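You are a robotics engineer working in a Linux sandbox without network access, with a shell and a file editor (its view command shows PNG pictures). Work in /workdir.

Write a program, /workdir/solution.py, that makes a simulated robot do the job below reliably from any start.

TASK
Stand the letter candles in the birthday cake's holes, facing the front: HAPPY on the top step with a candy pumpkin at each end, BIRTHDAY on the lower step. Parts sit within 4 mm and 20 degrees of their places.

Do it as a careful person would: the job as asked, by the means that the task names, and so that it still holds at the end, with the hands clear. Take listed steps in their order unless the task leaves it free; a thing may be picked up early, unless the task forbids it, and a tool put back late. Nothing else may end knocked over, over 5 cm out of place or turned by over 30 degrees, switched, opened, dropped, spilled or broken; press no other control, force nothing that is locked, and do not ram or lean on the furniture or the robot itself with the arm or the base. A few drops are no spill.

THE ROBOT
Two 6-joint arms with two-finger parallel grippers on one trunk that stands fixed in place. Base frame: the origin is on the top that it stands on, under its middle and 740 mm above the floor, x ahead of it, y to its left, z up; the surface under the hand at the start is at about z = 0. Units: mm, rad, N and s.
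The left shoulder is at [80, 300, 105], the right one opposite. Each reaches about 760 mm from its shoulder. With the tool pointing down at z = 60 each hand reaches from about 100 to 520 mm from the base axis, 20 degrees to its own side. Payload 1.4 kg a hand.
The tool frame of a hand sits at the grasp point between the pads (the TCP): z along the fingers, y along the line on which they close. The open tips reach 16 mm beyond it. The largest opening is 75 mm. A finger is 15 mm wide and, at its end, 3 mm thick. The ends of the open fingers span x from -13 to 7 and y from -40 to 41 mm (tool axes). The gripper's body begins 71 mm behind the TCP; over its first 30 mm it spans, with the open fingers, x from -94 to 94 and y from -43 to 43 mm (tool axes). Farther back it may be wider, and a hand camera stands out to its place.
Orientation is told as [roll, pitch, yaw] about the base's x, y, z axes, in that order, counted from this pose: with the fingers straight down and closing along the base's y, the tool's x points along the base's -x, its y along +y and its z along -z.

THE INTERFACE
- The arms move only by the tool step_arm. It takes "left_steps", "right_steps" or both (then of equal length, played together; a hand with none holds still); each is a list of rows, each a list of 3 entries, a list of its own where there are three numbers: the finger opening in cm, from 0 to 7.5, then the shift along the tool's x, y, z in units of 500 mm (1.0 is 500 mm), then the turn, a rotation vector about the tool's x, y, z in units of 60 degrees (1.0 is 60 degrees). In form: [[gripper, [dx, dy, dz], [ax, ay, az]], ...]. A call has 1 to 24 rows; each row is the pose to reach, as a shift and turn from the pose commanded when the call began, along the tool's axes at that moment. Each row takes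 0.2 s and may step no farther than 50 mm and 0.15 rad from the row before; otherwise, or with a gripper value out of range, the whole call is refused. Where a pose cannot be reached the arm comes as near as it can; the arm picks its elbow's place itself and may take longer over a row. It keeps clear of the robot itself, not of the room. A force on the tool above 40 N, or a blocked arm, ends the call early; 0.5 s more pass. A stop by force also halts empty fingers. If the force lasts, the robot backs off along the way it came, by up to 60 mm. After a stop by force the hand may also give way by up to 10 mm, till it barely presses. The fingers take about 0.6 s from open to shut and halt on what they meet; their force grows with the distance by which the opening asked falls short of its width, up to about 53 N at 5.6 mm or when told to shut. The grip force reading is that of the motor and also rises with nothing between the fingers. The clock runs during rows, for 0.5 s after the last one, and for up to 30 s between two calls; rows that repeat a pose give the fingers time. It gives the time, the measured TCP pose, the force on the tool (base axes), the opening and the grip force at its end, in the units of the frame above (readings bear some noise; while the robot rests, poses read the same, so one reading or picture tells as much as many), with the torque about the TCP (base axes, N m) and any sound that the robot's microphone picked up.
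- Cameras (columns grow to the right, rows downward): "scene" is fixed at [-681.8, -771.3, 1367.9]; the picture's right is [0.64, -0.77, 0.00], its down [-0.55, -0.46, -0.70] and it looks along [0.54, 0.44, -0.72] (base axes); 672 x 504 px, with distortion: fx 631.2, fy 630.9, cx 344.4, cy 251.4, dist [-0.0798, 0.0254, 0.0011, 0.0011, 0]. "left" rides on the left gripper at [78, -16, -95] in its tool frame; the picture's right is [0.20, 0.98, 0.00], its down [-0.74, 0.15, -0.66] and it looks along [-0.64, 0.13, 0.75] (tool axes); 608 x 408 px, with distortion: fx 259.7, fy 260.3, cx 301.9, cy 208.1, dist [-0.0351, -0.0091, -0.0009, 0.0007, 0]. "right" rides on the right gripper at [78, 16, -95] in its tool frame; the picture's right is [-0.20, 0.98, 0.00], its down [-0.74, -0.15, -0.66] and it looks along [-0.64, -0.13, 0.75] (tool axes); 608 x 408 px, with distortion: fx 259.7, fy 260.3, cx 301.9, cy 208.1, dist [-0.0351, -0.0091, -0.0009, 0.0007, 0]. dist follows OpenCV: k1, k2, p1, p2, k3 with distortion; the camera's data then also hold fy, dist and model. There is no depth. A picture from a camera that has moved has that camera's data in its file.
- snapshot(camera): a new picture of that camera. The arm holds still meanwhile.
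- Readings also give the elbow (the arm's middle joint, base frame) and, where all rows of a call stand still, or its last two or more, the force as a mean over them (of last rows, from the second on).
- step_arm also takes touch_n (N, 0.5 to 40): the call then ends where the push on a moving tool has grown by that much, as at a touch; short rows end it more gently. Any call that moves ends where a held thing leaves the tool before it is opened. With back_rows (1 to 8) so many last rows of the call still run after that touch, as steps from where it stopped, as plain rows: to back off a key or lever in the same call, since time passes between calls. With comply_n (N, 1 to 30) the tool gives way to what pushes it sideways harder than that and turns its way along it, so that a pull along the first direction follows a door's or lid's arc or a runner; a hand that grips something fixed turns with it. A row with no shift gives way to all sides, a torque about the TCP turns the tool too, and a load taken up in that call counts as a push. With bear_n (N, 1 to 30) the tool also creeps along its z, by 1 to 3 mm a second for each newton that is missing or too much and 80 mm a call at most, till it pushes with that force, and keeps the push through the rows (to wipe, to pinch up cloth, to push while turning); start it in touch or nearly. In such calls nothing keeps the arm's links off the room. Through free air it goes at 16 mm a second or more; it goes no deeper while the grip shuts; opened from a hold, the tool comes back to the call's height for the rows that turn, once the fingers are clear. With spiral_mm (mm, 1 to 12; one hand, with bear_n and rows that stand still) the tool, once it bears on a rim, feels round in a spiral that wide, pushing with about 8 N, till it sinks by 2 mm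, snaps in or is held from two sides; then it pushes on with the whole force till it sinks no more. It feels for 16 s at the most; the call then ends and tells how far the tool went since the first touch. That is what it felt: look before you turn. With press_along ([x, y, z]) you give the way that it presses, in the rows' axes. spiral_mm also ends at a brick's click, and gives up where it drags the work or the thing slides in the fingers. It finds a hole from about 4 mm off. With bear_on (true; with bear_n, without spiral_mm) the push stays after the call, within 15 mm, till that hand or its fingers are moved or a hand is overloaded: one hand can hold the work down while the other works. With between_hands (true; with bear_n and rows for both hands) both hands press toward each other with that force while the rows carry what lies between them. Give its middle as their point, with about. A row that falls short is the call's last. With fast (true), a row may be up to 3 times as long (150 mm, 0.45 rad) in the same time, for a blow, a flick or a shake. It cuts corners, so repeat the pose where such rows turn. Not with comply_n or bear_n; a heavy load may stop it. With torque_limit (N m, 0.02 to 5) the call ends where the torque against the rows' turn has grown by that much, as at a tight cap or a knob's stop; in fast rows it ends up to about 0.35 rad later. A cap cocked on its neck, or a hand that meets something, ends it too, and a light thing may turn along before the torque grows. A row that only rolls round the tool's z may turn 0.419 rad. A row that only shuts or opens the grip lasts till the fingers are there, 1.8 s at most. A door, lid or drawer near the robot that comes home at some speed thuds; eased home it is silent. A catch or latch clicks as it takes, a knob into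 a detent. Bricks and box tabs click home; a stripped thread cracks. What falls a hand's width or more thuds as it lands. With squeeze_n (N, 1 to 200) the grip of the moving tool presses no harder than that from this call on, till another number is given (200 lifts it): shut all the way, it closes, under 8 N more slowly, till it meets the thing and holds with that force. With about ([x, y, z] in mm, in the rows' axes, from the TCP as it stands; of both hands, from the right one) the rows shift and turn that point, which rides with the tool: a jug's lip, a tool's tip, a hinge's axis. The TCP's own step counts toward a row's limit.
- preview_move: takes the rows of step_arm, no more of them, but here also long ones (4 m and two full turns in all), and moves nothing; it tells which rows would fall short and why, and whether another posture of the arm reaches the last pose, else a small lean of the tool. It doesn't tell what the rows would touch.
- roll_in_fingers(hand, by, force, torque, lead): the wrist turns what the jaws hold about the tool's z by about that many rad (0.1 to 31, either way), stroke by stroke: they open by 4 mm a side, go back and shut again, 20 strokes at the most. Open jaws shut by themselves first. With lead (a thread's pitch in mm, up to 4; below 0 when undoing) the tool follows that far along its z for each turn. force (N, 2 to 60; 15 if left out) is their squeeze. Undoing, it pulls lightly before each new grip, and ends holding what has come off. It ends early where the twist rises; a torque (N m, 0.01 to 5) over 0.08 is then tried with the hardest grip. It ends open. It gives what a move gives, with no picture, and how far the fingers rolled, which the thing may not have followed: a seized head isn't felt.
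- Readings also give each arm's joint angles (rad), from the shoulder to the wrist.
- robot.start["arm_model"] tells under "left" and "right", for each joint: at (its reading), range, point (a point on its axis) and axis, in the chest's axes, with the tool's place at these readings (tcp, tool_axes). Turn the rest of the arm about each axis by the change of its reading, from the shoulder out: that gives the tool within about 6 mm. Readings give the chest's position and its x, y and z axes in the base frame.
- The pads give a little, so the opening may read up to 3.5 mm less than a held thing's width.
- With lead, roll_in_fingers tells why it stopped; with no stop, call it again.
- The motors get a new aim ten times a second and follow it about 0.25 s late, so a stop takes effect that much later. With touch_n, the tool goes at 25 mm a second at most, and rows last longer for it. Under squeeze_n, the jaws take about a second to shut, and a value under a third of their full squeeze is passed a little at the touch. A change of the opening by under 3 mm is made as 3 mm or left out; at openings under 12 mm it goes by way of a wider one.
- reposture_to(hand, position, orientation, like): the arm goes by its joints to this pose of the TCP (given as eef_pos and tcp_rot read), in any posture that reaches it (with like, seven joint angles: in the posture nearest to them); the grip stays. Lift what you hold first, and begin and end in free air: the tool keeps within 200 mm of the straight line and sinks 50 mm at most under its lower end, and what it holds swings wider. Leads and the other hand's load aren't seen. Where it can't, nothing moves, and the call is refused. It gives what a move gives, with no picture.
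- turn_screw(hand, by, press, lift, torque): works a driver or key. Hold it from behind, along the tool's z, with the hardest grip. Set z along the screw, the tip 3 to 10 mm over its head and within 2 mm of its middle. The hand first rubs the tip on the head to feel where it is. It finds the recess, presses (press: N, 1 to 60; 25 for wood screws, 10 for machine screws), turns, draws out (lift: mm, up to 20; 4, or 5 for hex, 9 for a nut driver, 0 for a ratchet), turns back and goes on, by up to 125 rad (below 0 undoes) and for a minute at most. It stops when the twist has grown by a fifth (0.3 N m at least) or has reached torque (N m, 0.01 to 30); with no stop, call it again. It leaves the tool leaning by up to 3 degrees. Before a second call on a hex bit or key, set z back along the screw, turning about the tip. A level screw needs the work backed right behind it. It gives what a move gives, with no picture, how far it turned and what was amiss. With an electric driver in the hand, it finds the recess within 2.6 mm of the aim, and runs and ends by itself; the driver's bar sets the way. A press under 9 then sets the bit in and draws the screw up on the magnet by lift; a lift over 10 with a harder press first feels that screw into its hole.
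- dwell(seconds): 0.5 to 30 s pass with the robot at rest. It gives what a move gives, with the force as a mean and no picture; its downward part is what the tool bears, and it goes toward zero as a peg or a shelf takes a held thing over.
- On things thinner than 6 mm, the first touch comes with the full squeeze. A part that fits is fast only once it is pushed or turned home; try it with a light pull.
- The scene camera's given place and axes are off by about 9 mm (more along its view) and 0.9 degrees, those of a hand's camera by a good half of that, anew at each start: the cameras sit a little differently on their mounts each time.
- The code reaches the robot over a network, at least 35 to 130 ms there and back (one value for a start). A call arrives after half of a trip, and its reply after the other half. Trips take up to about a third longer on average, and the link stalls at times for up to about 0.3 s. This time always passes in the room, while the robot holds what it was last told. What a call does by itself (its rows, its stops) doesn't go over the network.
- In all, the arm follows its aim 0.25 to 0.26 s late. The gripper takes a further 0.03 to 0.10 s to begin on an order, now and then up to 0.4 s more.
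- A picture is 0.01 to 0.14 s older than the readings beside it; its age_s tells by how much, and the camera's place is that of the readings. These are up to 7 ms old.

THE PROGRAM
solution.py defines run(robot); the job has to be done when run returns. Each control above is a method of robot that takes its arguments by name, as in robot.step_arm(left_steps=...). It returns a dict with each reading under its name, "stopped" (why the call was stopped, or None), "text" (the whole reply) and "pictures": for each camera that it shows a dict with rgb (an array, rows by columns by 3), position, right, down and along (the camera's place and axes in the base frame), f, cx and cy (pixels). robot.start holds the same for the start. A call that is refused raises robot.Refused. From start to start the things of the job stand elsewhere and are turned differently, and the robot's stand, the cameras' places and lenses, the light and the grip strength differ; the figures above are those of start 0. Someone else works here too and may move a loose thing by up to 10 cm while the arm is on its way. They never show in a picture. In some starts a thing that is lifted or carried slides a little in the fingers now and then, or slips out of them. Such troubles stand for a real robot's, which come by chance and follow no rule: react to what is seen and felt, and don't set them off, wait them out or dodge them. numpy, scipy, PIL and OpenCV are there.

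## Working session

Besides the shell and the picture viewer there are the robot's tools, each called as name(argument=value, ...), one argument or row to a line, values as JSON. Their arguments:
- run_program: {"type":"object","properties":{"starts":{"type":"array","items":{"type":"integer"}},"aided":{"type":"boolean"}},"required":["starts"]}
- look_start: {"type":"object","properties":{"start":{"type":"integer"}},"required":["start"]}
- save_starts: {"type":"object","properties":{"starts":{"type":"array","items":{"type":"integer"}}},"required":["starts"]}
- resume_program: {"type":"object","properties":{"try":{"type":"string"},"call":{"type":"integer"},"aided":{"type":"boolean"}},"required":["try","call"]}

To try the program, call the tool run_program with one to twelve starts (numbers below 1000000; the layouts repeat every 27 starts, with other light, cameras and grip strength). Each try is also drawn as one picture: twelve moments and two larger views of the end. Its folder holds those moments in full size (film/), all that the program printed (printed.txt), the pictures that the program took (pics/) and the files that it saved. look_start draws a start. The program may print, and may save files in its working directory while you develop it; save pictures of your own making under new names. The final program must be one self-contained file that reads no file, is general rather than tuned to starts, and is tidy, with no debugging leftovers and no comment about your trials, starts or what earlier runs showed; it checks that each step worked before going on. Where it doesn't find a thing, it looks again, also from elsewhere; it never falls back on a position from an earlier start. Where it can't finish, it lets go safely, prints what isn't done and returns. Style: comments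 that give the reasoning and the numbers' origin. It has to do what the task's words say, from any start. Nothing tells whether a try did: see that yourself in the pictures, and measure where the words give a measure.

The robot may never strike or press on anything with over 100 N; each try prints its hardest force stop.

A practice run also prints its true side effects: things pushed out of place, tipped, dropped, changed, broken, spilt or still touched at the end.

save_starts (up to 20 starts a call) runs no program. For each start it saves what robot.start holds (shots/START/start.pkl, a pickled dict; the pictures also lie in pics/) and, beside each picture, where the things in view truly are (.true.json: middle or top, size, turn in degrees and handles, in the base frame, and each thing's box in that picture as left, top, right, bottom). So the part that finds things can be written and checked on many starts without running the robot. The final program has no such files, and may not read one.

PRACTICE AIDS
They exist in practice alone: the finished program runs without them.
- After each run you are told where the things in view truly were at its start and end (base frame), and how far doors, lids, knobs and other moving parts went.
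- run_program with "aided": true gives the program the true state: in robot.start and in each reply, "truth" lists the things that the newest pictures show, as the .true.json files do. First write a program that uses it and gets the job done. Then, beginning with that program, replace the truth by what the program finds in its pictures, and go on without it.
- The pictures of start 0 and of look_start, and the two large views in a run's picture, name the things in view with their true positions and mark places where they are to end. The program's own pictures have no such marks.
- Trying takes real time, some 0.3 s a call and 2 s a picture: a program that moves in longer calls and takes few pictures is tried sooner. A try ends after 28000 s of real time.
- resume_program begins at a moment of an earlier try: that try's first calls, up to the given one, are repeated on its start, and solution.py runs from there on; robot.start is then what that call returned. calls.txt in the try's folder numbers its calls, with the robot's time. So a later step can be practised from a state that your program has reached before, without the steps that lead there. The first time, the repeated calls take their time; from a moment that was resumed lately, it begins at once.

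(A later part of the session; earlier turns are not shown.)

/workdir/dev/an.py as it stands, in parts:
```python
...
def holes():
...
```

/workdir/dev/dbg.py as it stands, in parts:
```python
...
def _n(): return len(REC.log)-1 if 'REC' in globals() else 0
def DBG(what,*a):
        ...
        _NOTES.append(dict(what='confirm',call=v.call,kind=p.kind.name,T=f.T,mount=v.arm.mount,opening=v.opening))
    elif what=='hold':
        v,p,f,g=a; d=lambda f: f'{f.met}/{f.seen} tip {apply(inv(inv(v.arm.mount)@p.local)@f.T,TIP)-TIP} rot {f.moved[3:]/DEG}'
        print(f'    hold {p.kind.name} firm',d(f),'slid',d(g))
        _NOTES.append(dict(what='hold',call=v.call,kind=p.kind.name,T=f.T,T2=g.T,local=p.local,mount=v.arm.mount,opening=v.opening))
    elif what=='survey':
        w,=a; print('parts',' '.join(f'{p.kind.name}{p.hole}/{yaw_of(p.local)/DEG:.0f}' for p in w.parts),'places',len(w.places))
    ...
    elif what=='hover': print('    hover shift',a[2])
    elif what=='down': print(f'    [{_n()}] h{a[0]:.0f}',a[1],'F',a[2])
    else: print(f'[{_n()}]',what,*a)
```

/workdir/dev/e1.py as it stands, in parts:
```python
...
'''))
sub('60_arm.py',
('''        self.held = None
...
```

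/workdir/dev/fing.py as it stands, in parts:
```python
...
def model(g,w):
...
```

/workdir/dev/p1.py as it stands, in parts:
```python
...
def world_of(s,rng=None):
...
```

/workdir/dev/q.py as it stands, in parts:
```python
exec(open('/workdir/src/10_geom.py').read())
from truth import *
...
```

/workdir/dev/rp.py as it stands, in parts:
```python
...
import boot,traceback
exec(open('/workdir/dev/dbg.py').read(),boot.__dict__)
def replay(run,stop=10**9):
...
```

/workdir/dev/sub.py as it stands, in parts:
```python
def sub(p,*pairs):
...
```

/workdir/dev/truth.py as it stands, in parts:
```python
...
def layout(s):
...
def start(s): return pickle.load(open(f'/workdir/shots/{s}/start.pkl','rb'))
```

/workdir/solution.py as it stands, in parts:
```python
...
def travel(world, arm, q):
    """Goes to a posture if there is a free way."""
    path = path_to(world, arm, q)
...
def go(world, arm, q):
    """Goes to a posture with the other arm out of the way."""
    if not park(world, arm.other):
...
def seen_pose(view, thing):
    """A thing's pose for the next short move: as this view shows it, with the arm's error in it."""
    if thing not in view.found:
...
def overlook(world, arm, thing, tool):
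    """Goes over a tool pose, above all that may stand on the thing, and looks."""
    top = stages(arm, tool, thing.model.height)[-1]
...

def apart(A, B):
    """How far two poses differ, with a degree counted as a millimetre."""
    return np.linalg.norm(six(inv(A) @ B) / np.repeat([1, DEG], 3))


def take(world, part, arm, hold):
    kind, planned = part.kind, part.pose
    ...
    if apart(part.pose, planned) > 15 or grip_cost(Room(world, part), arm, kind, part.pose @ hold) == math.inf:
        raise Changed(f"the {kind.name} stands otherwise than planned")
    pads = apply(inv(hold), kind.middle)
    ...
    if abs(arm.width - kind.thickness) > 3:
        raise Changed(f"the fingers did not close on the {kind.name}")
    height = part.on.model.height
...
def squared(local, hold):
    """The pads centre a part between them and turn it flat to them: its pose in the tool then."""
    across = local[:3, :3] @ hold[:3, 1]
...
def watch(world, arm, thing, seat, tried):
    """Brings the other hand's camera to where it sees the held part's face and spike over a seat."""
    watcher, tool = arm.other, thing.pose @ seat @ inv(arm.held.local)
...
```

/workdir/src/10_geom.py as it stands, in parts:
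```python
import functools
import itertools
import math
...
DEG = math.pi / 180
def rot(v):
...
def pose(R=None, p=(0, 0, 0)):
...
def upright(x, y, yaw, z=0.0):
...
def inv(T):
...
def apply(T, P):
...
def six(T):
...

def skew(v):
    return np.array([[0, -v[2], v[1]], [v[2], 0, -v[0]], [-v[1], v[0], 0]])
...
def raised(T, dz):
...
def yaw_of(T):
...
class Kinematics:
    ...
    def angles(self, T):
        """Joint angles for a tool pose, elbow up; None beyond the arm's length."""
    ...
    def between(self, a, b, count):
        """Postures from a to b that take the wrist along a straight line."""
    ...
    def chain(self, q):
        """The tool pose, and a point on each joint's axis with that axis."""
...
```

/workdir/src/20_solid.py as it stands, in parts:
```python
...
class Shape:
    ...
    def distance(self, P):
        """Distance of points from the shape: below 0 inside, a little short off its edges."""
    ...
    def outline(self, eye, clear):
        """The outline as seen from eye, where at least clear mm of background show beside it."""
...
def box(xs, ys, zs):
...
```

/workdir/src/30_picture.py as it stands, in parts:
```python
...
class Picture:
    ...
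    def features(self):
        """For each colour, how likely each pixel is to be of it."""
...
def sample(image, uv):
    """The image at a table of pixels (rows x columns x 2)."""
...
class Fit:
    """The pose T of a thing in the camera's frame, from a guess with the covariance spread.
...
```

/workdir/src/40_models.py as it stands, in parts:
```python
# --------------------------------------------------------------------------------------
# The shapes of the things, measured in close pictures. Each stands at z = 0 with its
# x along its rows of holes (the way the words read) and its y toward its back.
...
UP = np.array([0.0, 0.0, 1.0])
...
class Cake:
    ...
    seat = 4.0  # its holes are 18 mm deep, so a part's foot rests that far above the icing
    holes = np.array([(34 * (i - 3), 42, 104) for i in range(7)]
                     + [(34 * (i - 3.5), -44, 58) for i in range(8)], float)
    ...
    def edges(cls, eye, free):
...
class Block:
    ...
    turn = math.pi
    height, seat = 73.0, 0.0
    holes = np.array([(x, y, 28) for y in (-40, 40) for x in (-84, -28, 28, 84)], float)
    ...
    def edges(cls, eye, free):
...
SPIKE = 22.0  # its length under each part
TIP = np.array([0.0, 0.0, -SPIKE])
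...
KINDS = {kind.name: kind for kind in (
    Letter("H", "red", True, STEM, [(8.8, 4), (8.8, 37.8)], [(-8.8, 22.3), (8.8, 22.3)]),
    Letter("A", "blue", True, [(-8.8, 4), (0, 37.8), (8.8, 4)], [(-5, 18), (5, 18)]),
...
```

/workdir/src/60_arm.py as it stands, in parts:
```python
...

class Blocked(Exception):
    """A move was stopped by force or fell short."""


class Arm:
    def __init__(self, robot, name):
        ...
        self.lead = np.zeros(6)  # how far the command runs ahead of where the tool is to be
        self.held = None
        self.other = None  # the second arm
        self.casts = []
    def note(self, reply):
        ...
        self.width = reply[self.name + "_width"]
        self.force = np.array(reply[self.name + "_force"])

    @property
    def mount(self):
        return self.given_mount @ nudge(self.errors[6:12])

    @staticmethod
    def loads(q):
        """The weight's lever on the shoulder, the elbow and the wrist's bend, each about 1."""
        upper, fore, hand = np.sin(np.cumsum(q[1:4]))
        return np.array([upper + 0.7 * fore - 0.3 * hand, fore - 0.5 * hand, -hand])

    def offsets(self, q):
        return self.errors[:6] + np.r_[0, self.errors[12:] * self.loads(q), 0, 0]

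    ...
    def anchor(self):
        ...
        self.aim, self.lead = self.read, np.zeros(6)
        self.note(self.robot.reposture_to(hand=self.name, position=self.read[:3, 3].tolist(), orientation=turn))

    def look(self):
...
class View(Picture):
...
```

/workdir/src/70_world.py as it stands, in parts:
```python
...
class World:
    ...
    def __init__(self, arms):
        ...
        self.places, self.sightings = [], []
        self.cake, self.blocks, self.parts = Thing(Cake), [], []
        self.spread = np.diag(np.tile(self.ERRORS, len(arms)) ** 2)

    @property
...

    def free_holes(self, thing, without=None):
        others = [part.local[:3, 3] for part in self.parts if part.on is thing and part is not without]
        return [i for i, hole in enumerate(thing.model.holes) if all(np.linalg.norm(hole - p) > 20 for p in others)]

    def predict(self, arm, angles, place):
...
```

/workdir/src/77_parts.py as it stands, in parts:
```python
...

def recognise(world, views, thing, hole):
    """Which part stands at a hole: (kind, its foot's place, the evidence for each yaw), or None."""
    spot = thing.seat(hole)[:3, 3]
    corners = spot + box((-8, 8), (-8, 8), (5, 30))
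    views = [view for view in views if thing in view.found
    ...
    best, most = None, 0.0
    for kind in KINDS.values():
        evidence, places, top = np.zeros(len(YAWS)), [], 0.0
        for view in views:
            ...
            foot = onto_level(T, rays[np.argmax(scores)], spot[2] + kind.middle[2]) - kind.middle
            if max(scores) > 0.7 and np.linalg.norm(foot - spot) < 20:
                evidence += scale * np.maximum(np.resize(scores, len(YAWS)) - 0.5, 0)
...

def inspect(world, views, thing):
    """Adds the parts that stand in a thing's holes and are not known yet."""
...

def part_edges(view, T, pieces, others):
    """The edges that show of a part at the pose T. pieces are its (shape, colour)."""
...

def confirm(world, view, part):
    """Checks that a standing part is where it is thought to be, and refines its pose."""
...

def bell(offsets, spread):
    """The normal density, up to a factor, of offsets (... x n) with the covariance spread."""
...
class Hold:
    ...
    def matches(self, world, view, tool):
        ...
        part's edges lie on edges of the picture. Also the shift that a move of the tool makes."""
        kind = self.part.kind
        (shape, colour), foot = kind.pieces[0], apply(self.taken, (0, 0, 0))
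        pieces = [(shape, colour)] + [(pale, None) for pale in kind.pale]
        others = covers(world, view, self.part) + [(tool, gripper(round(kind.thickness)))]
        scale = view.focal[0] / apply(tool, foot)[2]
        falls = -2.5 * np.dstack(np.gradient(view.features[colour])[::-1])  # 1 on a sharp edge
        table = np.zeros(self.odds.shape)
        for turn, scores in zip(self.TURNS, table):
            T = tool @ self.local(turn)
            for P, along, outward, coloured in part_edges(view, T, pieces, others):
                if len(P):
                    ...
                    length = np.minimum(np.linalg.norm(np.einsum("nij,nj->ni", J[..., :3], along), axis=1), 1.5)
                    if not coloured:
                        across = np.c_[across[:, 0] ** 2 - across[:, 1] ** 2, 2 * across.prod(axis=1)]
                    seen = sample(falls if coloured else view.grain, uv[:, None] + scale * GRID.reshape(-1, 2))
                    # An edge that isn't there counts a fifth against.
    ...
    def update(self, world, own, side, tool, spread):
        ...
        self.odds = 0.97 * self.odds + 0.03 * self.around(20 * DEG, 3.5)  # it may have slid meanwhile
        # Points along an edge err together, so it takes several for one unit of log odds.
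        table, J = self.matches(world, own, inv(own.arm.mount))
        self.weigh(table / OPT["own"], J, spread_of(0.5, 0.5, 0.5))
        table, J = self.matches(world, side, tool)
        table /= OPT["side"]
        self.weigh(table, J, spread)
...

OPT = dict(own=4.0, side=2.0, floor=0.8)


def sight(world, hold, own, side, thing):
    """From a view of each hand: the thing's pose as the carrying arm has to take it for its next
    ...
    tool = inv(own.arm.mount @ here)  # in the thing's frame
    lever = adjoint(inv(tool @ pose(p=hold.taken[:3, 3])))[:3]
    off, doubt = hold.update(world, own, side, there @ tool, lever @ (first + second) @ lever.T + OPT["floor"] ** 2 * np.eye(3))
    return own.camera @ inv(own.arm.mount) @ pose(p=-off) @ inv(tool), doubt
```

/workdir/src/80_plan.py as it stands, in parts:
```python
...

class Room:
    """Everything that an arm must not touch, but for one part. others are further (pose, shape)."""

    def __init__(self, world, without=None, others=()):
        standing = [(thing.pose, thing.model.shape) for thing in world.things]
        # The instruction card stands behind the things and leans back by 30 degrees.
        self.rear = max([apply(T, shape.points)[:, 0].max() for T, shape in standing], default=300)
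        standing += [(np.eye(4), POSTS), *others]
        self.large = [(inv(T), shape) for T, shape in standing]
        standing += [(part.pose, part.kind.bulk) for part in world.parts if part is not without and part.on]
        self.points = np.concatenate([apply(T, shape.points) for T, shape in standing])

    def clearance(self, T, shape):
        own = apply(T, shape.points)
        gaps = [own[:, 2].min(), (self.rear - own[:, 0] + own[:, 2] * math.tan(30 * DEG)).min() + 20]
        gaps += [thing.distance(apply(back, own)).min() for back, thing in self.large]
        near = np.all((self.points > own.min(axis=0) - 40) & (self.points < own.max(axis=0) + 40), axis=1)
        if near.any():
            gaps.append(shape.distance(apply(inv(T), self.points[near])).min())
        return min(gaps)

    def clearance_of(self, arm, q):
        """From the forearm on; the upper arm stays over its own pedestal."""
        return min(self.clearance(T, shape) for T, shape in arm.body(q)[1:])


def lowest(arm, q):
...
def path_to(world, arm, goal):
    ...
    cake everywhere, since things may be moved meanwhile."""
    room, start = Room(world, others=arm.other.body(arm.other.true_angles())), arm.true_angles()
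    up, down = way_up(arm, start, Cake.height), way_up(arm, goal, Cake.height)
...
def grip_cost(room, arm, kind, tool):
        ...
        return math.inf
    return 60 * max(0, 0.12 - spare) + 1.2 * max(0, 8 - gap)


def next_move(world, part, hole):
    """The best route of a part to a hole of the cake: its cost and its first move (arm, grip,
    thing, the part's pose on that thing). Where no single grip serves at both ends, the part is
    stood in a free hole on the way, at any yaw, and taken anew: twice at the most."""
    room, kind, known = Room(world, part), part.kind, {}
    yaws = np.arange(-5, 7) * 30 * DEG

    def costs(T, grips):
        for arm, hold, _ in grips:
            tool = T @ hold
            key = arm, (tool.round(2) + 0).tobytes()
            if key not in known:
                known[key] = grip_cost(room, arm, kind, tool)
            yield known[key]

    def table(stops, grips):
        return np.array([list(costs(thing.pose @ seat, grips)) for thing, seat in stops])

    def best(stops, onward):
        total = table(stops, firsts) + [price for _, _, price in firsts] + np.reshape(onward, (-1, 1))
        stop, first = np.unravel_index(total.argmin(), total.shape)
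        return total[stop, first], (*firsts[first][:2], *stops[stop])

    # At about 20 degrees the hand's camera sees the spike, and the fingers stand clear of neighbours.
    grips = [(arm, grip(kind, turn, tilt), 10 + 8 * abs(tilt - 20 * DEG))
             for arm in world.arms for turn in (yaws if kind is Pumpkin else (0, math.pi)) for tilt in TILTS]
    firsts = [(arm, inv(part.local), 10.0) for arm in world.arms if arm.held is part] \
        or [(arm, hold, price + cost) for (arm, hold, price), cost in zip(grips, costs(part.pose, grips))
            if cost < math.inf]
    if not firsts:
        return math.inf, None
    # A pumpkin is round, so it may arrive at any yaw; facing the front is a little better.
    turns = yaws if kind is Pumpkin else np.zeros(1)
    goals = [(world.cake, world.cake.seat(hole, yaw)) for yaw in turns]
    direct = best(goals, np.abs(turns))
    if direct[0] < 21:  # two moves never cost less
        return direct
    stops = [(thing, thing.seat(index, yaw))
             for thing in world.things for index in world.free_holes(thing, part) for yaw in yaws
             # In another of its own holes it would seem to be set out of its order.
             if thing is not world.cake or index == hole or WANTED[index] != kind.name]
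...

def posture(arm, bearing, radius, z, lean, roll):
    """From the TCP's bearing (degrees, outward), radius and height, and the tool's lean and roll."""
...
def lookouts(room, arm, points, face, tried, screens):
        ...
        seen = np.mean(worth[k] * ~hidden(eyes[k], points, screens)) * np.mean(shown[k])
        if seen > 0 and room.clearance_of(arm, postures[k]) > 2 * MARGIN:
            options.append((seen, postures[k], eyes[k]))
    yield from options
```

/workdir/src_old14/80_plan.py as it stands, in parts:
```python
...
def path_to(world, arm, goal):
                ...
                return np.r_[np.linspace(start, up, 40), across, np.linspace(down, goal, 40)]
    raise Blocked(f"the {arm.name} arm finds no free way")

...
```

```bash
cd /workdir; cp -r src src_old15; cat > /tmp/ed.py <<'E'
import sys; sys.path.insert(0,'/workdir/dev')
from sub import *
sub('10_geom.py',("import functools\n","import collections\nimport contextlib\nimport copy\nimport functools\n"))
sub('40_models.py',
 ("    holes = np.array([(34 * (i - 3), 42","    mouth = 4.0  # how far from a hole's middle a spike's tip still goes in\n    holes = np.array([(34 * (i - 3), 42"),
 ("height, seat = 73.0, 0.0","height, seat, mouth = 73.0, 0.0, 2.4"))
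sub('60_arm.py',
 ('''class Blocked(Exception):
    """A move was stopped by force or fell short."""
''','''class Trouble(Exception):
    """A step did not work, or something is not as the plan took it to be."""
'''),
 ("Blocked","Trouble"),
 ('''        self.force = np.array(reply[self.name + "_force"])\n''','''        self.joints = list(reply[self.name + "_joint angles"])\n        self.force = np.array(reply[self.name + "_force"])\n'''),
 ("        self.held = None\n","        self.held = self.hold = None  # the part in its fingers, and how it sits there\n"),
 ('''        self.note(self.robot.reposture_to(hand=self.name, position=self.read[:3, 3].tolist(), orientation=turn))
''','''        with contextlib.suppress(self.robot.Refused):  # then the reading is the best guess
            self.note(self.robot.reposture_to(hand=self.name, position=self.read[:3, 3].tolist(),
                                              orientation=turn, like=self.joints))
'''),
 ('''                raise Trouble(f"the {self.name} arm was stopped: {reply['stopped'] or 'out of reach'}")
''','''                raise Trouble(f"the {self.name} arm was stopped: {reply['stopped'] or 'out of reach'}")
            if self.held and not self.grips(self.held.kind):
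                raise Trouble(f"the {self.held.kind.name} has slipped out of the fingers")

    def grips(self, kind):
        return -4 < self.width - kind.thickness < 3  # the pads give a little
'''))
sub('70_world.py',
 ("        self.cake, self.blocks, self.parts = Thing(Cake), [], []\n",
  "        self.cake, self.blocks, self.parts = Thing(Cake), [], []\n        self.failed = []  # the tool poses that were aimed at when something went wrong\n"),
 ('''    def free_holes(self, thing, without=None):
        others = [part.local[:3, 3] for part in self.parts if part.on is thing and part is not without]
        return [i for i, hole in enumerate(thing.model.holes) if all(np.linalg.norm(hole - p) > 20 for p in others)]
''','''    @property
    def missing(self):
        """The names of the parts that have not been found."""
        return list(collections.Counter(WANTED) - collections.Counter(part.kind.name for part in self.parts))

    def is_free(self, thing, spot, without=None):
        return all(np.linalg.norm(spot - part.local[:3, 3]) > 20
                   for part in self.parts if part.on is thing and part is not without)

    def free_holes(self, thing, without=None):
        return [i for i, hole in enumerate(thing.model.holes) if self.is_free(thing, hole, without)]
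'''))
sub('77_parts.py',
 ('''def recognise(world, views, thing, hole):
    """Which part stands at a hole: (kind, its foot's place, the evidence for each yaw), or None."""
    spot = thing.seat(hole)[:3, 3]
''','''def recognise(world, views, thing, spot, names):
    """Which of the named parts stands about a spot on a thing: (kind, its foot's place, the
    evidence for each yaw), or None."""
'''),
 ("    for kind in KINDS.values():\n        evidence","    for kind in map(KINDS.get, names):\n        evidence"),
 ("np.linalg.norm(foot - spot) < 20:","np.linalg.norm(foot - spot) < 20 and world.is_free(thing, foot):"))
between('77_parts.py','def inspect(','def part_edges','''def likeliest_yaw(evidence, front=0.0):
    k = (evidence * (1 + 0.02 * np.sign(np.cos(YAWS - front)))).argmax()
    before, top, after = evidence[[k - 1, k, (k + 1) % len(YAWS)]]
    return YAWS[k] + 7.5 * DEG * np.clip((before - after) / (before - 2 * top + after - 1e-9), -1, 1)


def inspect(world, views, thing):
    """Adds the missing parts that stand in a thing's holes."""
    found = [(hole, recognise(world, views, thing, thing.seat(hole)[:3, 3], world.missing))
             for hole in world.free_holes(thing)]
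    found = [(hole, *result) for hole, result in found if result]
    # Letters on one block mostly face one way. That settles those that look alike from both sides.
    common = sum((evidence - np.roll(evidence, 12) for _, _, _, evidence in found), np.zeros(len(YAWS)))
    for hole, kind, foot, evidence in sorted(found, key=lambda result: -result[3].max()):
        if kind.name in world.missing:
            seat = thing.seat(hole, likeliest_yaw(evidence, np.angle(common @ np.exp(1j * YAWS))))
            beside = np.linalg.norm(foot - seat[:3, 3]) > 6
            world.parts.append(Part(kind, thing, pose(seat[:3, :3], foot) if beside else seat))
    thing.inspected = True


def find_strays(world, views, block):
    """Adds the missing parts that stand anywhere else on a block."""
    for spot in box(range(-105, 106, 21), range(-63, 64, 21), [Block.holes[0, 2]]):
        result = world.is_free(block, spot) and recognise(world, views, block, spot, world.missing)
        if result:
            kind, foot, evidence = result
            world.parts.append(Part(kind, block, pose(rot([0, 0, likeliest_yaw(evidence)]), foot)))


''')
between('77_parts.py','def confirm(','def bell','''def confirm(world, view, part, turn=8 * DEG):
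    """Checks that a standing part is where it is thought to be, and refines its pose.
    turn is how far its yaw may be off."""
    kind, T, others = part.kind, view.pose_of(part.on), covers(world, view, part)
    play = 1.0 if part.hole is not None and part.on in view.found else 4.0
    spread = spread_of(play, play, 1.5, 1.5 * DEG, 1.5 * DEG, 1e-4 if kind is Pumpkin else turn)
    fit, *mirrored = (Fit(view, T @ part.local @ upright(0, 0, yaw), spread,
                          lambda guess: part_edges(view, guess, kind.pieces, others))
                      for yaw in [0] + [math.pi] * (not kind.symmetric))
    if mirrored and mirrored[0].merit > fit.merit + 30:  # seen edge on, both match about as well
        fit = mirrored[0]
    DBG("confirm", view, part, fit)
    # Yellow and brown make weak edges against the wood, but still fill their outline.
    if fit.met < 12 or fit.share < 0.55 and (fit.share < 0.35 or resemblance(view, kind, fit.T, 2)[0] < 0.75):
        return False
    part.local = inv(T) @ fit.T
    return True


''')
sub('77_parts.py',
 ('''        kind = self.part.kind
        (shape, colour), foot = kind.pieces[0], apply(self.taken, (0, 0, 0))
        pieces = [(shape, colour)] + [(pale, None) for pale in kind.pale]
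''','''        kind, foot = self.part.kind, self.taken[:3, 3]
        pieces = kind.pieces + [(pale, None) for pale in kind.pale]
'''),
 ('''        falls = -2.5 * np.dstack(np.gradient(view.features[colour])[::-1])  # 1 on a sharp edge
''','''        edges = {colour: -2.5 * np.dstack(np.gradient(view.features[colour])[::-1]) if colour else view.grain
                 for _, colour in pieces}  # each is 1 on a sharp edge
'''),
 ("outward, coloured in part_edges","outward, colour in part_edges"),("if not coloured:","if not colour:"),
 ("sample(falls if coloured else view.grain,","sample(edges[colour],"),
 ('table / OPT["own"]','table / 2'),('table /= OPT["side"]','table /= 1.2'),
 ("so it takes several for one unit of log odds","so each counts for less than one unit of log odds"),
 ('OPT = dict(own=4.0, side=2.0, floor=0.8)\n\n\n',''),
 ('''    off, doubt = hold.update(world, own, side, there @ tool, lever @ (first + second) @ lever.T + OPT["floor"] ** 2 * np.eye(3))
''','''    spread = lever @ (first + second) @ lever.T + np.eye(3)  # and 1 mm for the camera's mount
    off, doubt = own.arm.hold.update(world, own, side, there @ tool, spread)
'''),
 ("def sight(world, hold, own, side, thing)","def sight(world, own, side, thing)"),("hold.taken[:3, 3])))[:3]","own.arm.hold.taken[:3, 3])))[:3]"))
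between('80_plan.py','class Room:','    def clearance_of','''class Room:
    """Everything that an arm must not touch, but for one part. limbs are those of the other arm.
    The robot stops by itself up to 16 mm from its posts and 43 mm from the other arm, so these
    get a wider berth."""

    def __init__(self, world, without=None, limbs=()):
        self.failed = world.failed
        standing = [(thing.pose, thing.model.shape, 0) for thing in world.things]
        # The instruction card stands behind the things and leans back by 30 degrees.
        self.rear = max([apply(T, shape.points)[:, 0].max() for T, shape, _ in standing], default=300)
        standing += [(np.eye(4), POSTS, 16)] + [(T, shape, 34) for T, shape in limbs]
        self.large = [(inv(T), shape, berth) for T, shape, berth in standing]
        standing += [(part.pose, part.kind.bulk, 0) for part in world.parts if part is not without and part.on]
        self.points = np.concatenate([apply(T, shape.points) for T, shape, _ in standing])
        self.berths = np.concatenate([np.full(len(shape.points), berth) for _, shape, berth in standing])

    def clearance(self, T, shape):
        own = apply(T, shape.points)
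        gaps = [own[:, 2].min(), (self.rear - own[:, 0] + own[:, 2] * math.tan(30 * DEG)).min() + 20]
        gaps += [thing.distance(apply(back, own)).min() - berth for back, thing, berth in self.large]
        near = np.maximum(own.min(axis=0) - self.points, self.points - own.max(axis=0)).max(axis=1) < 30 + self.berths
        if near.any():
            gaps.append((shape.distance(apply(inv(T), self.points[near])) - self.berths[near]).min())
        return min(gaps)

''')
sub('80_plan.py',
 ("others=arm.other.body","limbs=arm.other.body"),
 ("    return 60 * max(0, 0.12 - spare) + 1.2 * max(0, 8 - gap)\n",
  "    failures = sum(max(0, 20 - apart(tool, other)) for other in room.failed)\n    return 60 * max(0, 0.12 - spare) + 1.2 * max(0, 8 - gap) + failures\n"),
 ("> 2 * MARGIN:\n            options","> MARGIN + 7:\n            options"))
sub('10_geom.py',("def skew(v):",'''def apart(A, B):
    """How far two poses differ, with a degree counted as a millimetre."""
    return np.linalg.norm(six(inv(A) @ B) / np.repeat([1, DEG], 3))


def skew(v):'''))
between('80_plan.py','def next_move(','def posture(','''def next_move(world, part, hole):
    """The best route of a part to a hole of the cake (with None, to any free hole): its cost and
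    its first move (arm, grip, thing, the part's pose on that thing). Where no single grip serves
    at both ends, the part is stood in a free hole on the way, at any yaw, and taken anew: twice
    at the most."""
    room, kind, known = Room(world, part), part.kind, {}
    yaws = np.arange(-5, 7) * 30 * DEG

    def costs(T, grips):
        for arm, grasp, _ in grips:
            tool = T @ grasp
            key = arm, (tool.round(2) + 0).tobytes()
            if key not in known:
                known[key] = grip_cost(room, arm, kind, tool)
            yield known[key]

    def table(stops, grips):
        return np.array([list(costs(thing.pose @ seat, grips)) for thing, seat in stops])

    def best(stops, onward):
        total = table(stops, firsts) + [price for _, _, price in firsts] + onward[:, None]
        stop, first = np.unravel_index(total.argmin(), total.shape)
        return total[stop, first], (*firsts[first][:2], *stops[stop])

    # At about 20 degrees the hand's camera sees the spike, and the fingers stand clear of neighbours.
    grips = [(arm, grip(kind, turn, tilt), 10 + 8 * abs(tilt - 20 * DEG))
             for arm in world.arms for turn in (yaws if kind is Pumpkin else (0, math.pi)) for tilt in TILTS]
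    firsts = [(arm, inv(part.local), 10.0) for arm in world.arms if arm.held is part] \\
        or [(arm, grasp, price + cost) for (arm, grasp, price), cost in zip(grips, costs(part.pose, grips))
            if cost < math.inf]
    if not firsts:
        return math.inf, None
    stops = [(thing, thing.seat(index, yaw))
             for thing in world.things for index in world.free_holes(thing, part) for yaw in yaws
             # In another of its own holes it would seem to be set out of its order.
             if thing is not world.cake or index == hole or WANTED[index] != kind.name]
    extra = np.array([0 if thing is world.cake else 3 for thing, _ in stops])  # blocks have narrower holes
    if hole is None:
        return best(stops, extra)
    # A pumpkin is round, so it may arrive at any yaw. A letter stands askew only to save moves.
    turns, skews = (yaws, np.abs(yaws)) if kind is Pumpkin else (np.array([0, 6, -6, 12, -12]) * DEG,
                                                                 np.array([0, 6, 6, 30, 30]))
    goals = [(world.cake, world.cake.seat(hole, yaw)) for yaw in turns]
    direct = best(goals, skews)
    if direct[0] < 21:  # two moves never cost less
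        return direct
    at_stop, prices = table(stops, grips), np.array([price for _, _, price in grips])
    onward = extra + (at_stop + prices + (table(goals, grips) + skews[:, None]).min(axis=0)).min(axis=1)
    onward = np.minimum(onward, extra + (at_stop + prices + (at_stop + onward[:, None]).min(axis=0)).min(axis=1))
    return min(direct, best(stops, onward), key=lambda route: route[0])


def in_place(world, part, hole):
    return (part.on is world.cake and part.kind.name == WANTED[hole] and part.hole == hole
            and (part.kind is Pumpkin or abs(yaw_of(part.local)) < 16 * DEG))


def filled(world, hole):
    return any(in_place(world, part, hole) for part in world.parts)


def choose_move(world, hole):
    """The next move toward filling a hole, as (part, arm, grip, thing, pose), or None."""
    name = WANTED[hole]
    spare = [arm.held for arm in world.arms if arm.held] or [
        part for part in world.parts if part.kind.name == name and not any(in_place(world, part, other) for other in ORDER)]
    later = [other for other in ORDER if WANTED[other] == name and other != hole and not filled(world, other)]
    routes = []
    for part in spare:
        cost, move = next_move(world, part, hole)
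        if len(spare) == 2 and later and cost < math.inf:
            # Its twin must get to the other hole later, when the cake has few holes left to stop at.
            future, twin = copy.copy(world), spare[1 - spare.index(part)]
            future.parts = [Part(KINDS[WANTED[other]], world.cake, world.cake.seat(other))
                            for other in ORDER[:ORDER.index(later[0])]]
            cost += min(next_move(future, twin, later[0])[0], 150)
        DBG("route", hole, part, cost)
        routes.append((cost, part, move))
    cost, part, move = min(routes, key=lambda route: route[0], default=(math.inf, None, None))
    DBG("move", hole, part, cost, move)
    return (part, *move) if cost < math.inf else None


''')
E
python /tmp/ed.py; cat > src/90_job.py <<'E'


# --------------------------------------------------------------------------------------
# Going about and looking
# --------------------------------------------------------------------------------------

# Postures as the TCP's bearing (degrees, outward), radius and height, the lean and the roll.
# The first sweep shows the top in front of the robot; the second shows it from elsewhere.
SWEEPS = [[(35, 230, 220, 19, -100), (-5, 210, 220, 19, -60), (-35, 230, 220, 19, -10), (-58, 280, 220, 19, 35)],
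          [(60, 260, 260, 30, -70), (15, 260, 260, 35, -10), (-20, 300, 260, 25, 20), (-45, 200, 260, 35, 0)]]


def travel(world, arm, q):
    """Goes to a posture if there is a free way."""
    path = path_to(world, arm, q)
    if path is not None:
        arm.follow(path)
    return path is not None


def park(world, arm):
    q = posture(arm, *SWEEPS[0][0])
    return np.abs(arm.true_angles() - q).max() < 0.2 or travel(world, arm, q)


def go(world, arm, q):
    """Goes to a posture with the other arm out of the way."""
    if not park(world, arm.other):
        park(world, arm)
        park(world, arm.other)
    if not (travel(world, arm, q) or park(world, arm) and travel(world, arm, q)):
        raise Trouble(f"the {arm.name} arm finds no free way")


def look(world, arm, at=None):
    view = arm.look()
    for thing in sorted(world.things, key=lambda thing: thing is not at):
        track(world, view, thing, insist=thing is at)
    DBG("look", view)
    return view


def sweep(world, stands):
    views = []
    for arm, stand in itertools.product(world.arms, stands):
        with contextlib.suppress(Trouble):
            go(world, arm, posture(arm, *stand))
            views.append(look(world, arm))
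            discover(world, views[-1])
    return views


def views_of(world, thing, points):
    """Views of points on a thing, along the way that the letters on it face, each from a new place."""
    tried = []
    for _ in range(6):
        room, screens = Room(world), [(other.pose, other.model.shape) for other in world.things]
        options = [(*option, arm) for arm in world.arms if not arm.held for option in itertools.islice(
            lookouts(room, arm, apply(thing.pose, points), thing.pose[:3, 1], tried, screens), 1)]
        if not options:
            return
        _, q, eye, arm = max(options, key=lambda option: option[0])
        tried.append(eye)
        arm.opening = 0  # shut fingers hide less
        with contextlib.suppress(Trouble):
            go(world, arm, q)
            view = look(world, arm, thing)
            if thing in view.found:
                yield view


def find_parts(world, views):
    """Looks at the blocks and the cake, from up to three places each, till no part is missing."""
    tours = {thing: views_of(world, thing, thing.model.holes + 20 * UP) for thing in world.things[::-1]}
    for _ in range(3):
        for thing, tour in tours.items():
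            if world.missing:
                views += itertools.islice(tour, 1)
                inspect(world, views, thing)
        for block in world.blocks:
            find_strays(world, views, block)
    DBG("survey", world)


def survey(world, robot):
    views = [View(arm, robot.start["pictures"][arm.name]) for arm in world.arms]
    for view in views:
        find_fingers(world, view)
        discover(world, view)
    for arm in world.arms:
        arm.anchor()
        arm.opening = 0
        park(world, arm)
    for stands in SWEEPS:
        if world.missing or world.cake.place is None:
            views += sweep(world, stands)
            find_parts(world, views)
    if world.cake.place is None:
        raise Trouble("the cake was not found")


def overlook(world, arm, thing, tool):
    """Goes over a tool pose, above all that may stand on the thing, and looks."""
    top = stages(arm, tool, thing.model.height)[-1]
    # Drawn back toward the camera's side as far as it has risen, the hand keeps the thing in sight.
    back = tool[:3, 0] * (1, 1, 0) * min(top[2, 3] - tool[2, 3], 90) / np.linalg.norm(tool[:2, 0])
    room = Room(world)
    for share in (1, 0.6, 0.3, 0):
        T = pose(p=share * back) @ raised(tool, HOVER)
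        if arm.spare(T) > 0.05 or share == 0:
            q = way_up(arm, arm.kin.angles(T), thing.model.height)[-1]
            if room.clearance_of(arm, q) > MARGIN - 1:
                break
    go(world, arm, q)
    return look(world, arm, thing)


def watch(world, arm, thing, seat, tried):
    """Brings the other hand's camera to where it sees the held part's face and spike over a seat."""
    watcher, tool = arm.other, thing.pose @ seat @ inv(arm.held.local)
    watcher.opening = 0
    hover = raised(tool, SPIKE)
    postures = [arm.true_angles()] + [arm.kin.angles(T) for T in (tool, stages(arm, tool, thing.model.height)[-1])]
    room = Room(world, limbs=[solid for q in postures for solid in arm.body(q)])
    screens = [(other.pose, other.model.shape) for other in world.things] + arm.body(arm.kin.angles(hover))[:3]
    screens += [(part.pose, part.kind.bulk) for part in world.parts if part.on]
    points = apply(hover @ arm.held.local, [(0, 0, -21), (0, 0, -17), (0, 0, -10), (-11, 0, 2), (11, 0, 2)])
    for _, q, eye in itertools.islice(lookouts(room, watcher, points, tool[:3, 1], tried, screens), 12):
        if travel(world, watcher, q):
            tried.append(eye)
            DBG("watch", np.linalg.norm(eye - points[0]), eye)
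            if thing in look(world, watcher, thing).found:
                return True
    return False


# --------------------------------------------------------------------------------------
# The job
# --------------------------------------------------------------------------------------

def seen_pose(view, thing):
    """A thing's pose for the next short move: as this view shows it, with the arm's error in it."""
    return view.camera @ view.pose_of(thing)


def squared(local, grasp):
    """The pads centre a part between them and turn it flat to them: its pose in the tool then."""
    across = local[:3, :3] @ grasp[:3, 1]
    return pose(rot(np.cross(across, (0, 1, 0))) @ local[:3, :3], local[:3, 3] * (1, 0, 1))


def take(world, part, arm, grasp):
    kind, thing, planned = part.kind, part.on, part.pose
    height, pads = thing.model.height, apply(inv(grasp), kind.middle)

    def located(view):
        if not confirm(world, view, part):
            world.parts.remove(part)
            raise Trouble(f"the {kind.name} does not show where it stood")
        if apart(part.pose, planned) > 15 or grip_cost(Room(world, part), arm, kind, part.pose @ grasp) == math.inf:
            raise Trouble(f"the {kind.name} stands otherwise than planned")
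        return seen_pose(view, thing) @ part.local

    arm.opening = open_for(kind)
    place = located(overlook(world, arm, thing, planned @ grasp))
    # A second look, with the fingers' ends just over the part, tells that nothing was moved meanwhile.
    for T in stages(arm, raised(place @ grasp, HOVER), height)[::-1][:-1] + [raised(place @ grasp, HOVER)]:
        arm.steer(T, pads, 2.0, tries=2)
    view = look(world, arm, thing)
    keep = part.local
    DBG("second", thing in view.found, confirm(world, view, part), six(inv(place) @ seen_pose(view, thing) @ part.local))
    part.local = keep
    tool = place @ grasp
    for T in stages(arm, tool, height)[3::-1]:
        arm.steer(T, pads, 2.0, tries=2)
    miss = arm.steer(tool, pads, 0.8)
    arm.fingers(0)
    local = inv(arm.tool()) @ place
    DBG("closed", arm, miss, local)
    if not arm.grips(kind):
        arm.fingers(open_for(kind))
        raise Trouble(f"the fingers did not close on the {kind.name}")
    part.on, part.local, arm.held = None, squared(local, grasp), part
    arm.hold = Hold(part)
    for T in stages(arm, tool, height):
        arm.steer(T, pads, 2.0, tries=2)


def line_up(world, arm, thing, seat):
    """Brings the held part's spike into a hole's mouth in steps, and checks its tip from both hands
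    after each, as the icing must not be pricked. Gives the tool's pose with the part in its seat."""
    part, planned = arm.held, thing.pose @ seat @ inv(arm.held.local)
    depth, mouth, tried = SPIKE - thing.model.seat, thing.model.mouth, []
    base = seen_pose(overlook(world, arm, thing, planned), thing)

    def aim():
        if apart(thing.pose @ seat @ inv(part.local), planned) > 15:
            raise Trouble(f"the {thing.model.name} has been moved, or the {part.kind.name} has slid")
        return base @ seat @ inv(part.local)

    aim()
    if not watch(world, arm, thing, seat, tried):
        raise Trouble(f"the {arm.other.name} hand finds no place to watch from")
    for T in stages(arm, raised(aim(), depth + 12), thing.model.height)[::-1][:-2]:
        arm.steer(T, apply(part.local, TIP), 2.0, tries=2)
    gap = 12  # from the tip down to the hole's rim
    for count in range(12):
        left = arm.steer(raised(aim(), depth + gap), apply(part.local, TIP), mouth / 4)
        own, side = look(world, arm, thing), look(world, arm.other, thing)
        if thing not in side.found:
            raise Trouble(f"the {thing.model.name} is out of sight")
        DBG("pair", world, own, side, part, thing, seat)
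        base, doubt = sight(world, own, side, thing)
        miss = np.linalg.norm(apply(inv(base @ seat) @ arm.tool() @ part.local, TIP)[:2])
        DBG("down", gap, left, apply(inv(base @ seat) @ arm.tool() @ part.local, TIP) + (0, 0, thing.model.seat), doubt, arm.force)
        if gap < 0 and miss < 0.7 * mouth:
            return aim()
        if gap == 5 and doubt > 1.4 and len(tried) < 3 and watch(world, arm, thing, seat, tried):
            continue
        gap = -2 if gap == 5 and miss < (0.45 + 0.02 * count) * mouth else 5
    raise Trouble(f"the {part.kind.name} could not be lined up with its hole")


def put(world, arm, thing, seat):
    part = arm.held
    tool, tip = line_up(world, arm, thing, seat), apply(part.local, TIP)
    for height in (9, 5, 2):  # it drops the last 2 mm, so that the hand never presses on the cake
        arm.steer(raised(tool, height), tip, 2, tries=1)
    part.on, part.local, arm.held = thing, seat, None
    arm.fingers(open_for(part.kind))
    for T in stages(arm, tool, thing.model.height)[1:]:
        arm.steer(T, tip, 3.0, tries=1)
    views = itertools.chain([look(world, arm.other, thing)],
                            itertools.islice(views_of(world, thing, apply(seat, box((-8, 8), (0,), (5, 30)))), 2))
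    if not any(confirm(world, view, part, 3 * DEG) for view in views):
        world.parts.remove(part)
        raise Trouble(f"the {part.kind.name} does not show in its hole")


def recover(world, known):
    """After a trouble: both arms go up and away, and what has been lost sight of is looked for."""
    for arm in world.arms:
        if arm.held and not arm.grips(arm.held.kind):
            world.parts.remove(arm.held)
            arm.held = None
    withdraw(world)
    if len(world.parts) < known:
        find_parts(world, [])


def withdraw(world):
    for arm in sorted(world.arms, key=lambda arm: lowest(arm, arm.true_angles())) * 2:
        with contextlib.suppress(Trouble):
            park(world, arm)


def carry_out(world, part, arm, grasp, thing, seat):
    known, aim = len(world.parts), None
    try:
        if not arm.held:
            aim = part.pose @ grasp
            take(world, part, arm, grasp)
        aim = thing.pose @ seat @ grasp
        put(world, arm, thing, seat)
    except Trouble as trouble:
        print(f"Trying again: {trouble}")
        world.failed.append(aim)
        recover(world, known)


def fill(world, hole):
    for _ in range(8):
        move = not filled(world, hole) and choose_move(world, hole)
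        if not move:
            break
        carry_out(world, *move)
    for arm in world.arms * 3:  # a part that can't get to its hole goes into any free one
        cost, move = next_move(world, arm.held, None) if arm.held else (math.inf, None)
        if cost < math.inf:
            carry_out(world, arm.held, *move)


def check(world):
    """Looks at the cake from the front till each part on it has shown in its place."""
    unseen = [part for part in world.parts if part.on is world.cake]
    for view in itertools.islice(views_of(world, world.cake, Cake.holes + 20 * UP), 4):
        unseen = [part for part in unseen if not confirm(world, view, part, 3 * DEG)]
        if not unseen:
            return
    world.parts = [part for part in world.parts if part not in unseen]


def run(robot):
    world = World([Arm(robot, name) for name in ("left", "right")])
    try:
        survey(world, robot)
        for _ in range(2):
            for hole in ORDER:
                fill(world, hole)
            check(world)
            find_parts(world, [])
            if all(filled(world, hole) for hole in ORDER):
                break
    except Trouble as trouble:
        print(f"Stopped: {trouble}")
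    withdraw(world)
    undone = [f"{WANTED[hole]} ({'top' if hole < 7 else 'lower'} step)" for hole in ORDER if not filled(world, hole)]
    print("Not done: " + ", ".join(undone) if undone else "All 15 parts stand in their holes.")
E
python - <<'E'
import sys; sys.path.insert(0,'/workdir/dev')
from sub import *
between('/workdir/dev/dbg.py',"    elif what=='hold':","    elif what=='survey'","""    elif what=='hold':
        turn,shift,doubt,left=a; print(f'      hold turn {turn/DEG:.1f} shift',shift,'left',left,end=' ')
    elif what=='route': pass
    elif what=='second': print(f'[{_n()}]  second',a[0],a[1],a[2][:3],a[2][3:]/DEG)
""")
sub('/workdir/dev/dbg.py',("print(f'    [{_n()}] h{a[0]:.0f}',a[1],'F',a[2])","print(f'[{_n()}] h{a[0]:.0f} steer',a[1],'tip',a[2],f'doubt {a[3]:.1f} F',a[4])"))
E
cat > dev/p3.py <<'E'
from p1 import *
import boot
# offline: the whole job with perfect arms, checking that ways and watch places exist
def sim(s,rng):
    w=world_of(s,rng); o=''; t0=time.time(); n=0
    for a in w.arms:
        a.q=posture(a,*SWEEPS[0][0]); a.opening=0
        a.true_angles=lambda a=a:a.q
        def follow(path,a=a):
            a.q=path[-1]; a.minspare=min(getattr(a,'minspare',9),min(a.kin.spare(a.as_read(q)) for q in path))
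        a.follow=follow
    class V: found={t:1 for t in w.things}
    boot.look=lambda *a,**k:V
    log=[]; costs=[]
    boot.DBG=lambda what,*a: log.append(a[0]) if what=='watch' else None
    for hole in ORDER:
        o+=' '+WANTED[hole][0]+':'
        for k in range(8):
            mv=choose_move(w,hole)
            if not mv:
                o+='XXXX'; p=[p for p in w.parts if p.kind.name==WANTED[hole] and not any(in_place(w,p,h) for h in ORDER)][0]; p.on=w.cake; p.local=w.cake.seat(hole)
                for a in w.arms: a.held=None
                break
            p,arm,G,th,seat=mv; n+=1
            try:
                if not arm.held:
                    T=p.pose@G; arm.opening=open_for(p.kind); overlook(w,arm,p.on,T)
                    h=p.on.model.height; p.on=None; p.local=inv(G); arm.held=p; arm.opening=0
                    arm.q=arm.kin.angles(stages(arm,T,h)[-1])
                T=th.pose@seat@G; overlook(w,arm,th,T)
                if not watch(w,arm,th,seat,[]): raise Trouble('no watch')
                o+=f'{arm.name[0].upper()}{log[-1]:.0f}'+('b' if th is not w.cake else '')
            except Trouble as e: o+=f'<{e}>'; w.failed.append(T); withdraw(w); continue
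            arm.held=None; p.on=th; p.local=seat; arm.opening=open_for(p.kind); arm.q=arm.kin.angles(stages(arm,th.pose@seat@G,th.model.height)[-1])
            if in_place(w,p,hole):
                if p.kind is not Pumpkin and abs(yaw_of(seat))>0.01: o+=f'({yaw_of(seat)/DEG:.0f})'
                break
    v=[1 for _ in itertools.islice(views_of(w,w.cake,Cake.holes+20*UP),2)]; withdraw(w)
    print(s,int(layout(s)[0][2]),n,o,'spare',[round(float(a.minspare),2) for a in w.arms],len(v),[park(w,a) for a in w.arms],round(time.time()-t0),flush=True)
if __name__=='__main__':
    rng=np.random.default_rng(int(sys.argv[1])) if int(sys.argv[1]) else None
    for s in map(int,sys.argv[2:]): sim(s,rng)
E
sh dev/build.sh; cd dev; export OMP_NUM_THREADS=1; (timeout 500 python p3.py 1 4 12 > /tmp/a.txt 2>&1 &) ; timeout 500 python p3.py 2 1 10; sleep 20; cat /tmp/a.txt
```

```text
1 -86 17  H:R270L226 A:L233 P:L225 P:R244 Y:R246 p:L232 p:R224 B:L273 I:R322L252 R:L235 T:R232 H:R258 D:L240 A:L292 Y:L289 spare [0.03, 0.03] 2 [np.True_, np.True_] 65
10 -90 17  H:R248 A:L355L247 P:L244 P:R231 Y:R236 p:L261 p:R268 B:L279 I:R321L271 R:L255 T:R325 H:R259 D:L343 A:L321 Y:L300 spare [0.03, 0.03] 2 [np.True_, np.True_] 69
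4 90 17  H:R285 A:L295 P:L297R292 P:R245 Y:R306 p:R298 p:L276 B:L265 I:R346 R:L323 T:R444bR318 H:R321 D:L328 A:L328 Y:L360 spare [-0.02, 0.03] 2 [np.True_, np.True_] 81
```

```bash
cd /workdir/dev; cat /tmp/a.txt; export OMP_NUM_THREADS=1; nohup nice -n 19 python p3.py 3 $(seq 0 26) > /tmp/p3a.txt 2>&1 &
```

```text
4 90 17  H:R285 A:L295 P:L297R292 P:R245 Y:R306 p:R298 p:L276 B:L265 I:R346 R:L323 T:R444bR318 H:R321 D:L328 A:L328 Y:L360 spare [-0.02, 0.03] 2 [np.True_, np.True_] 81
```

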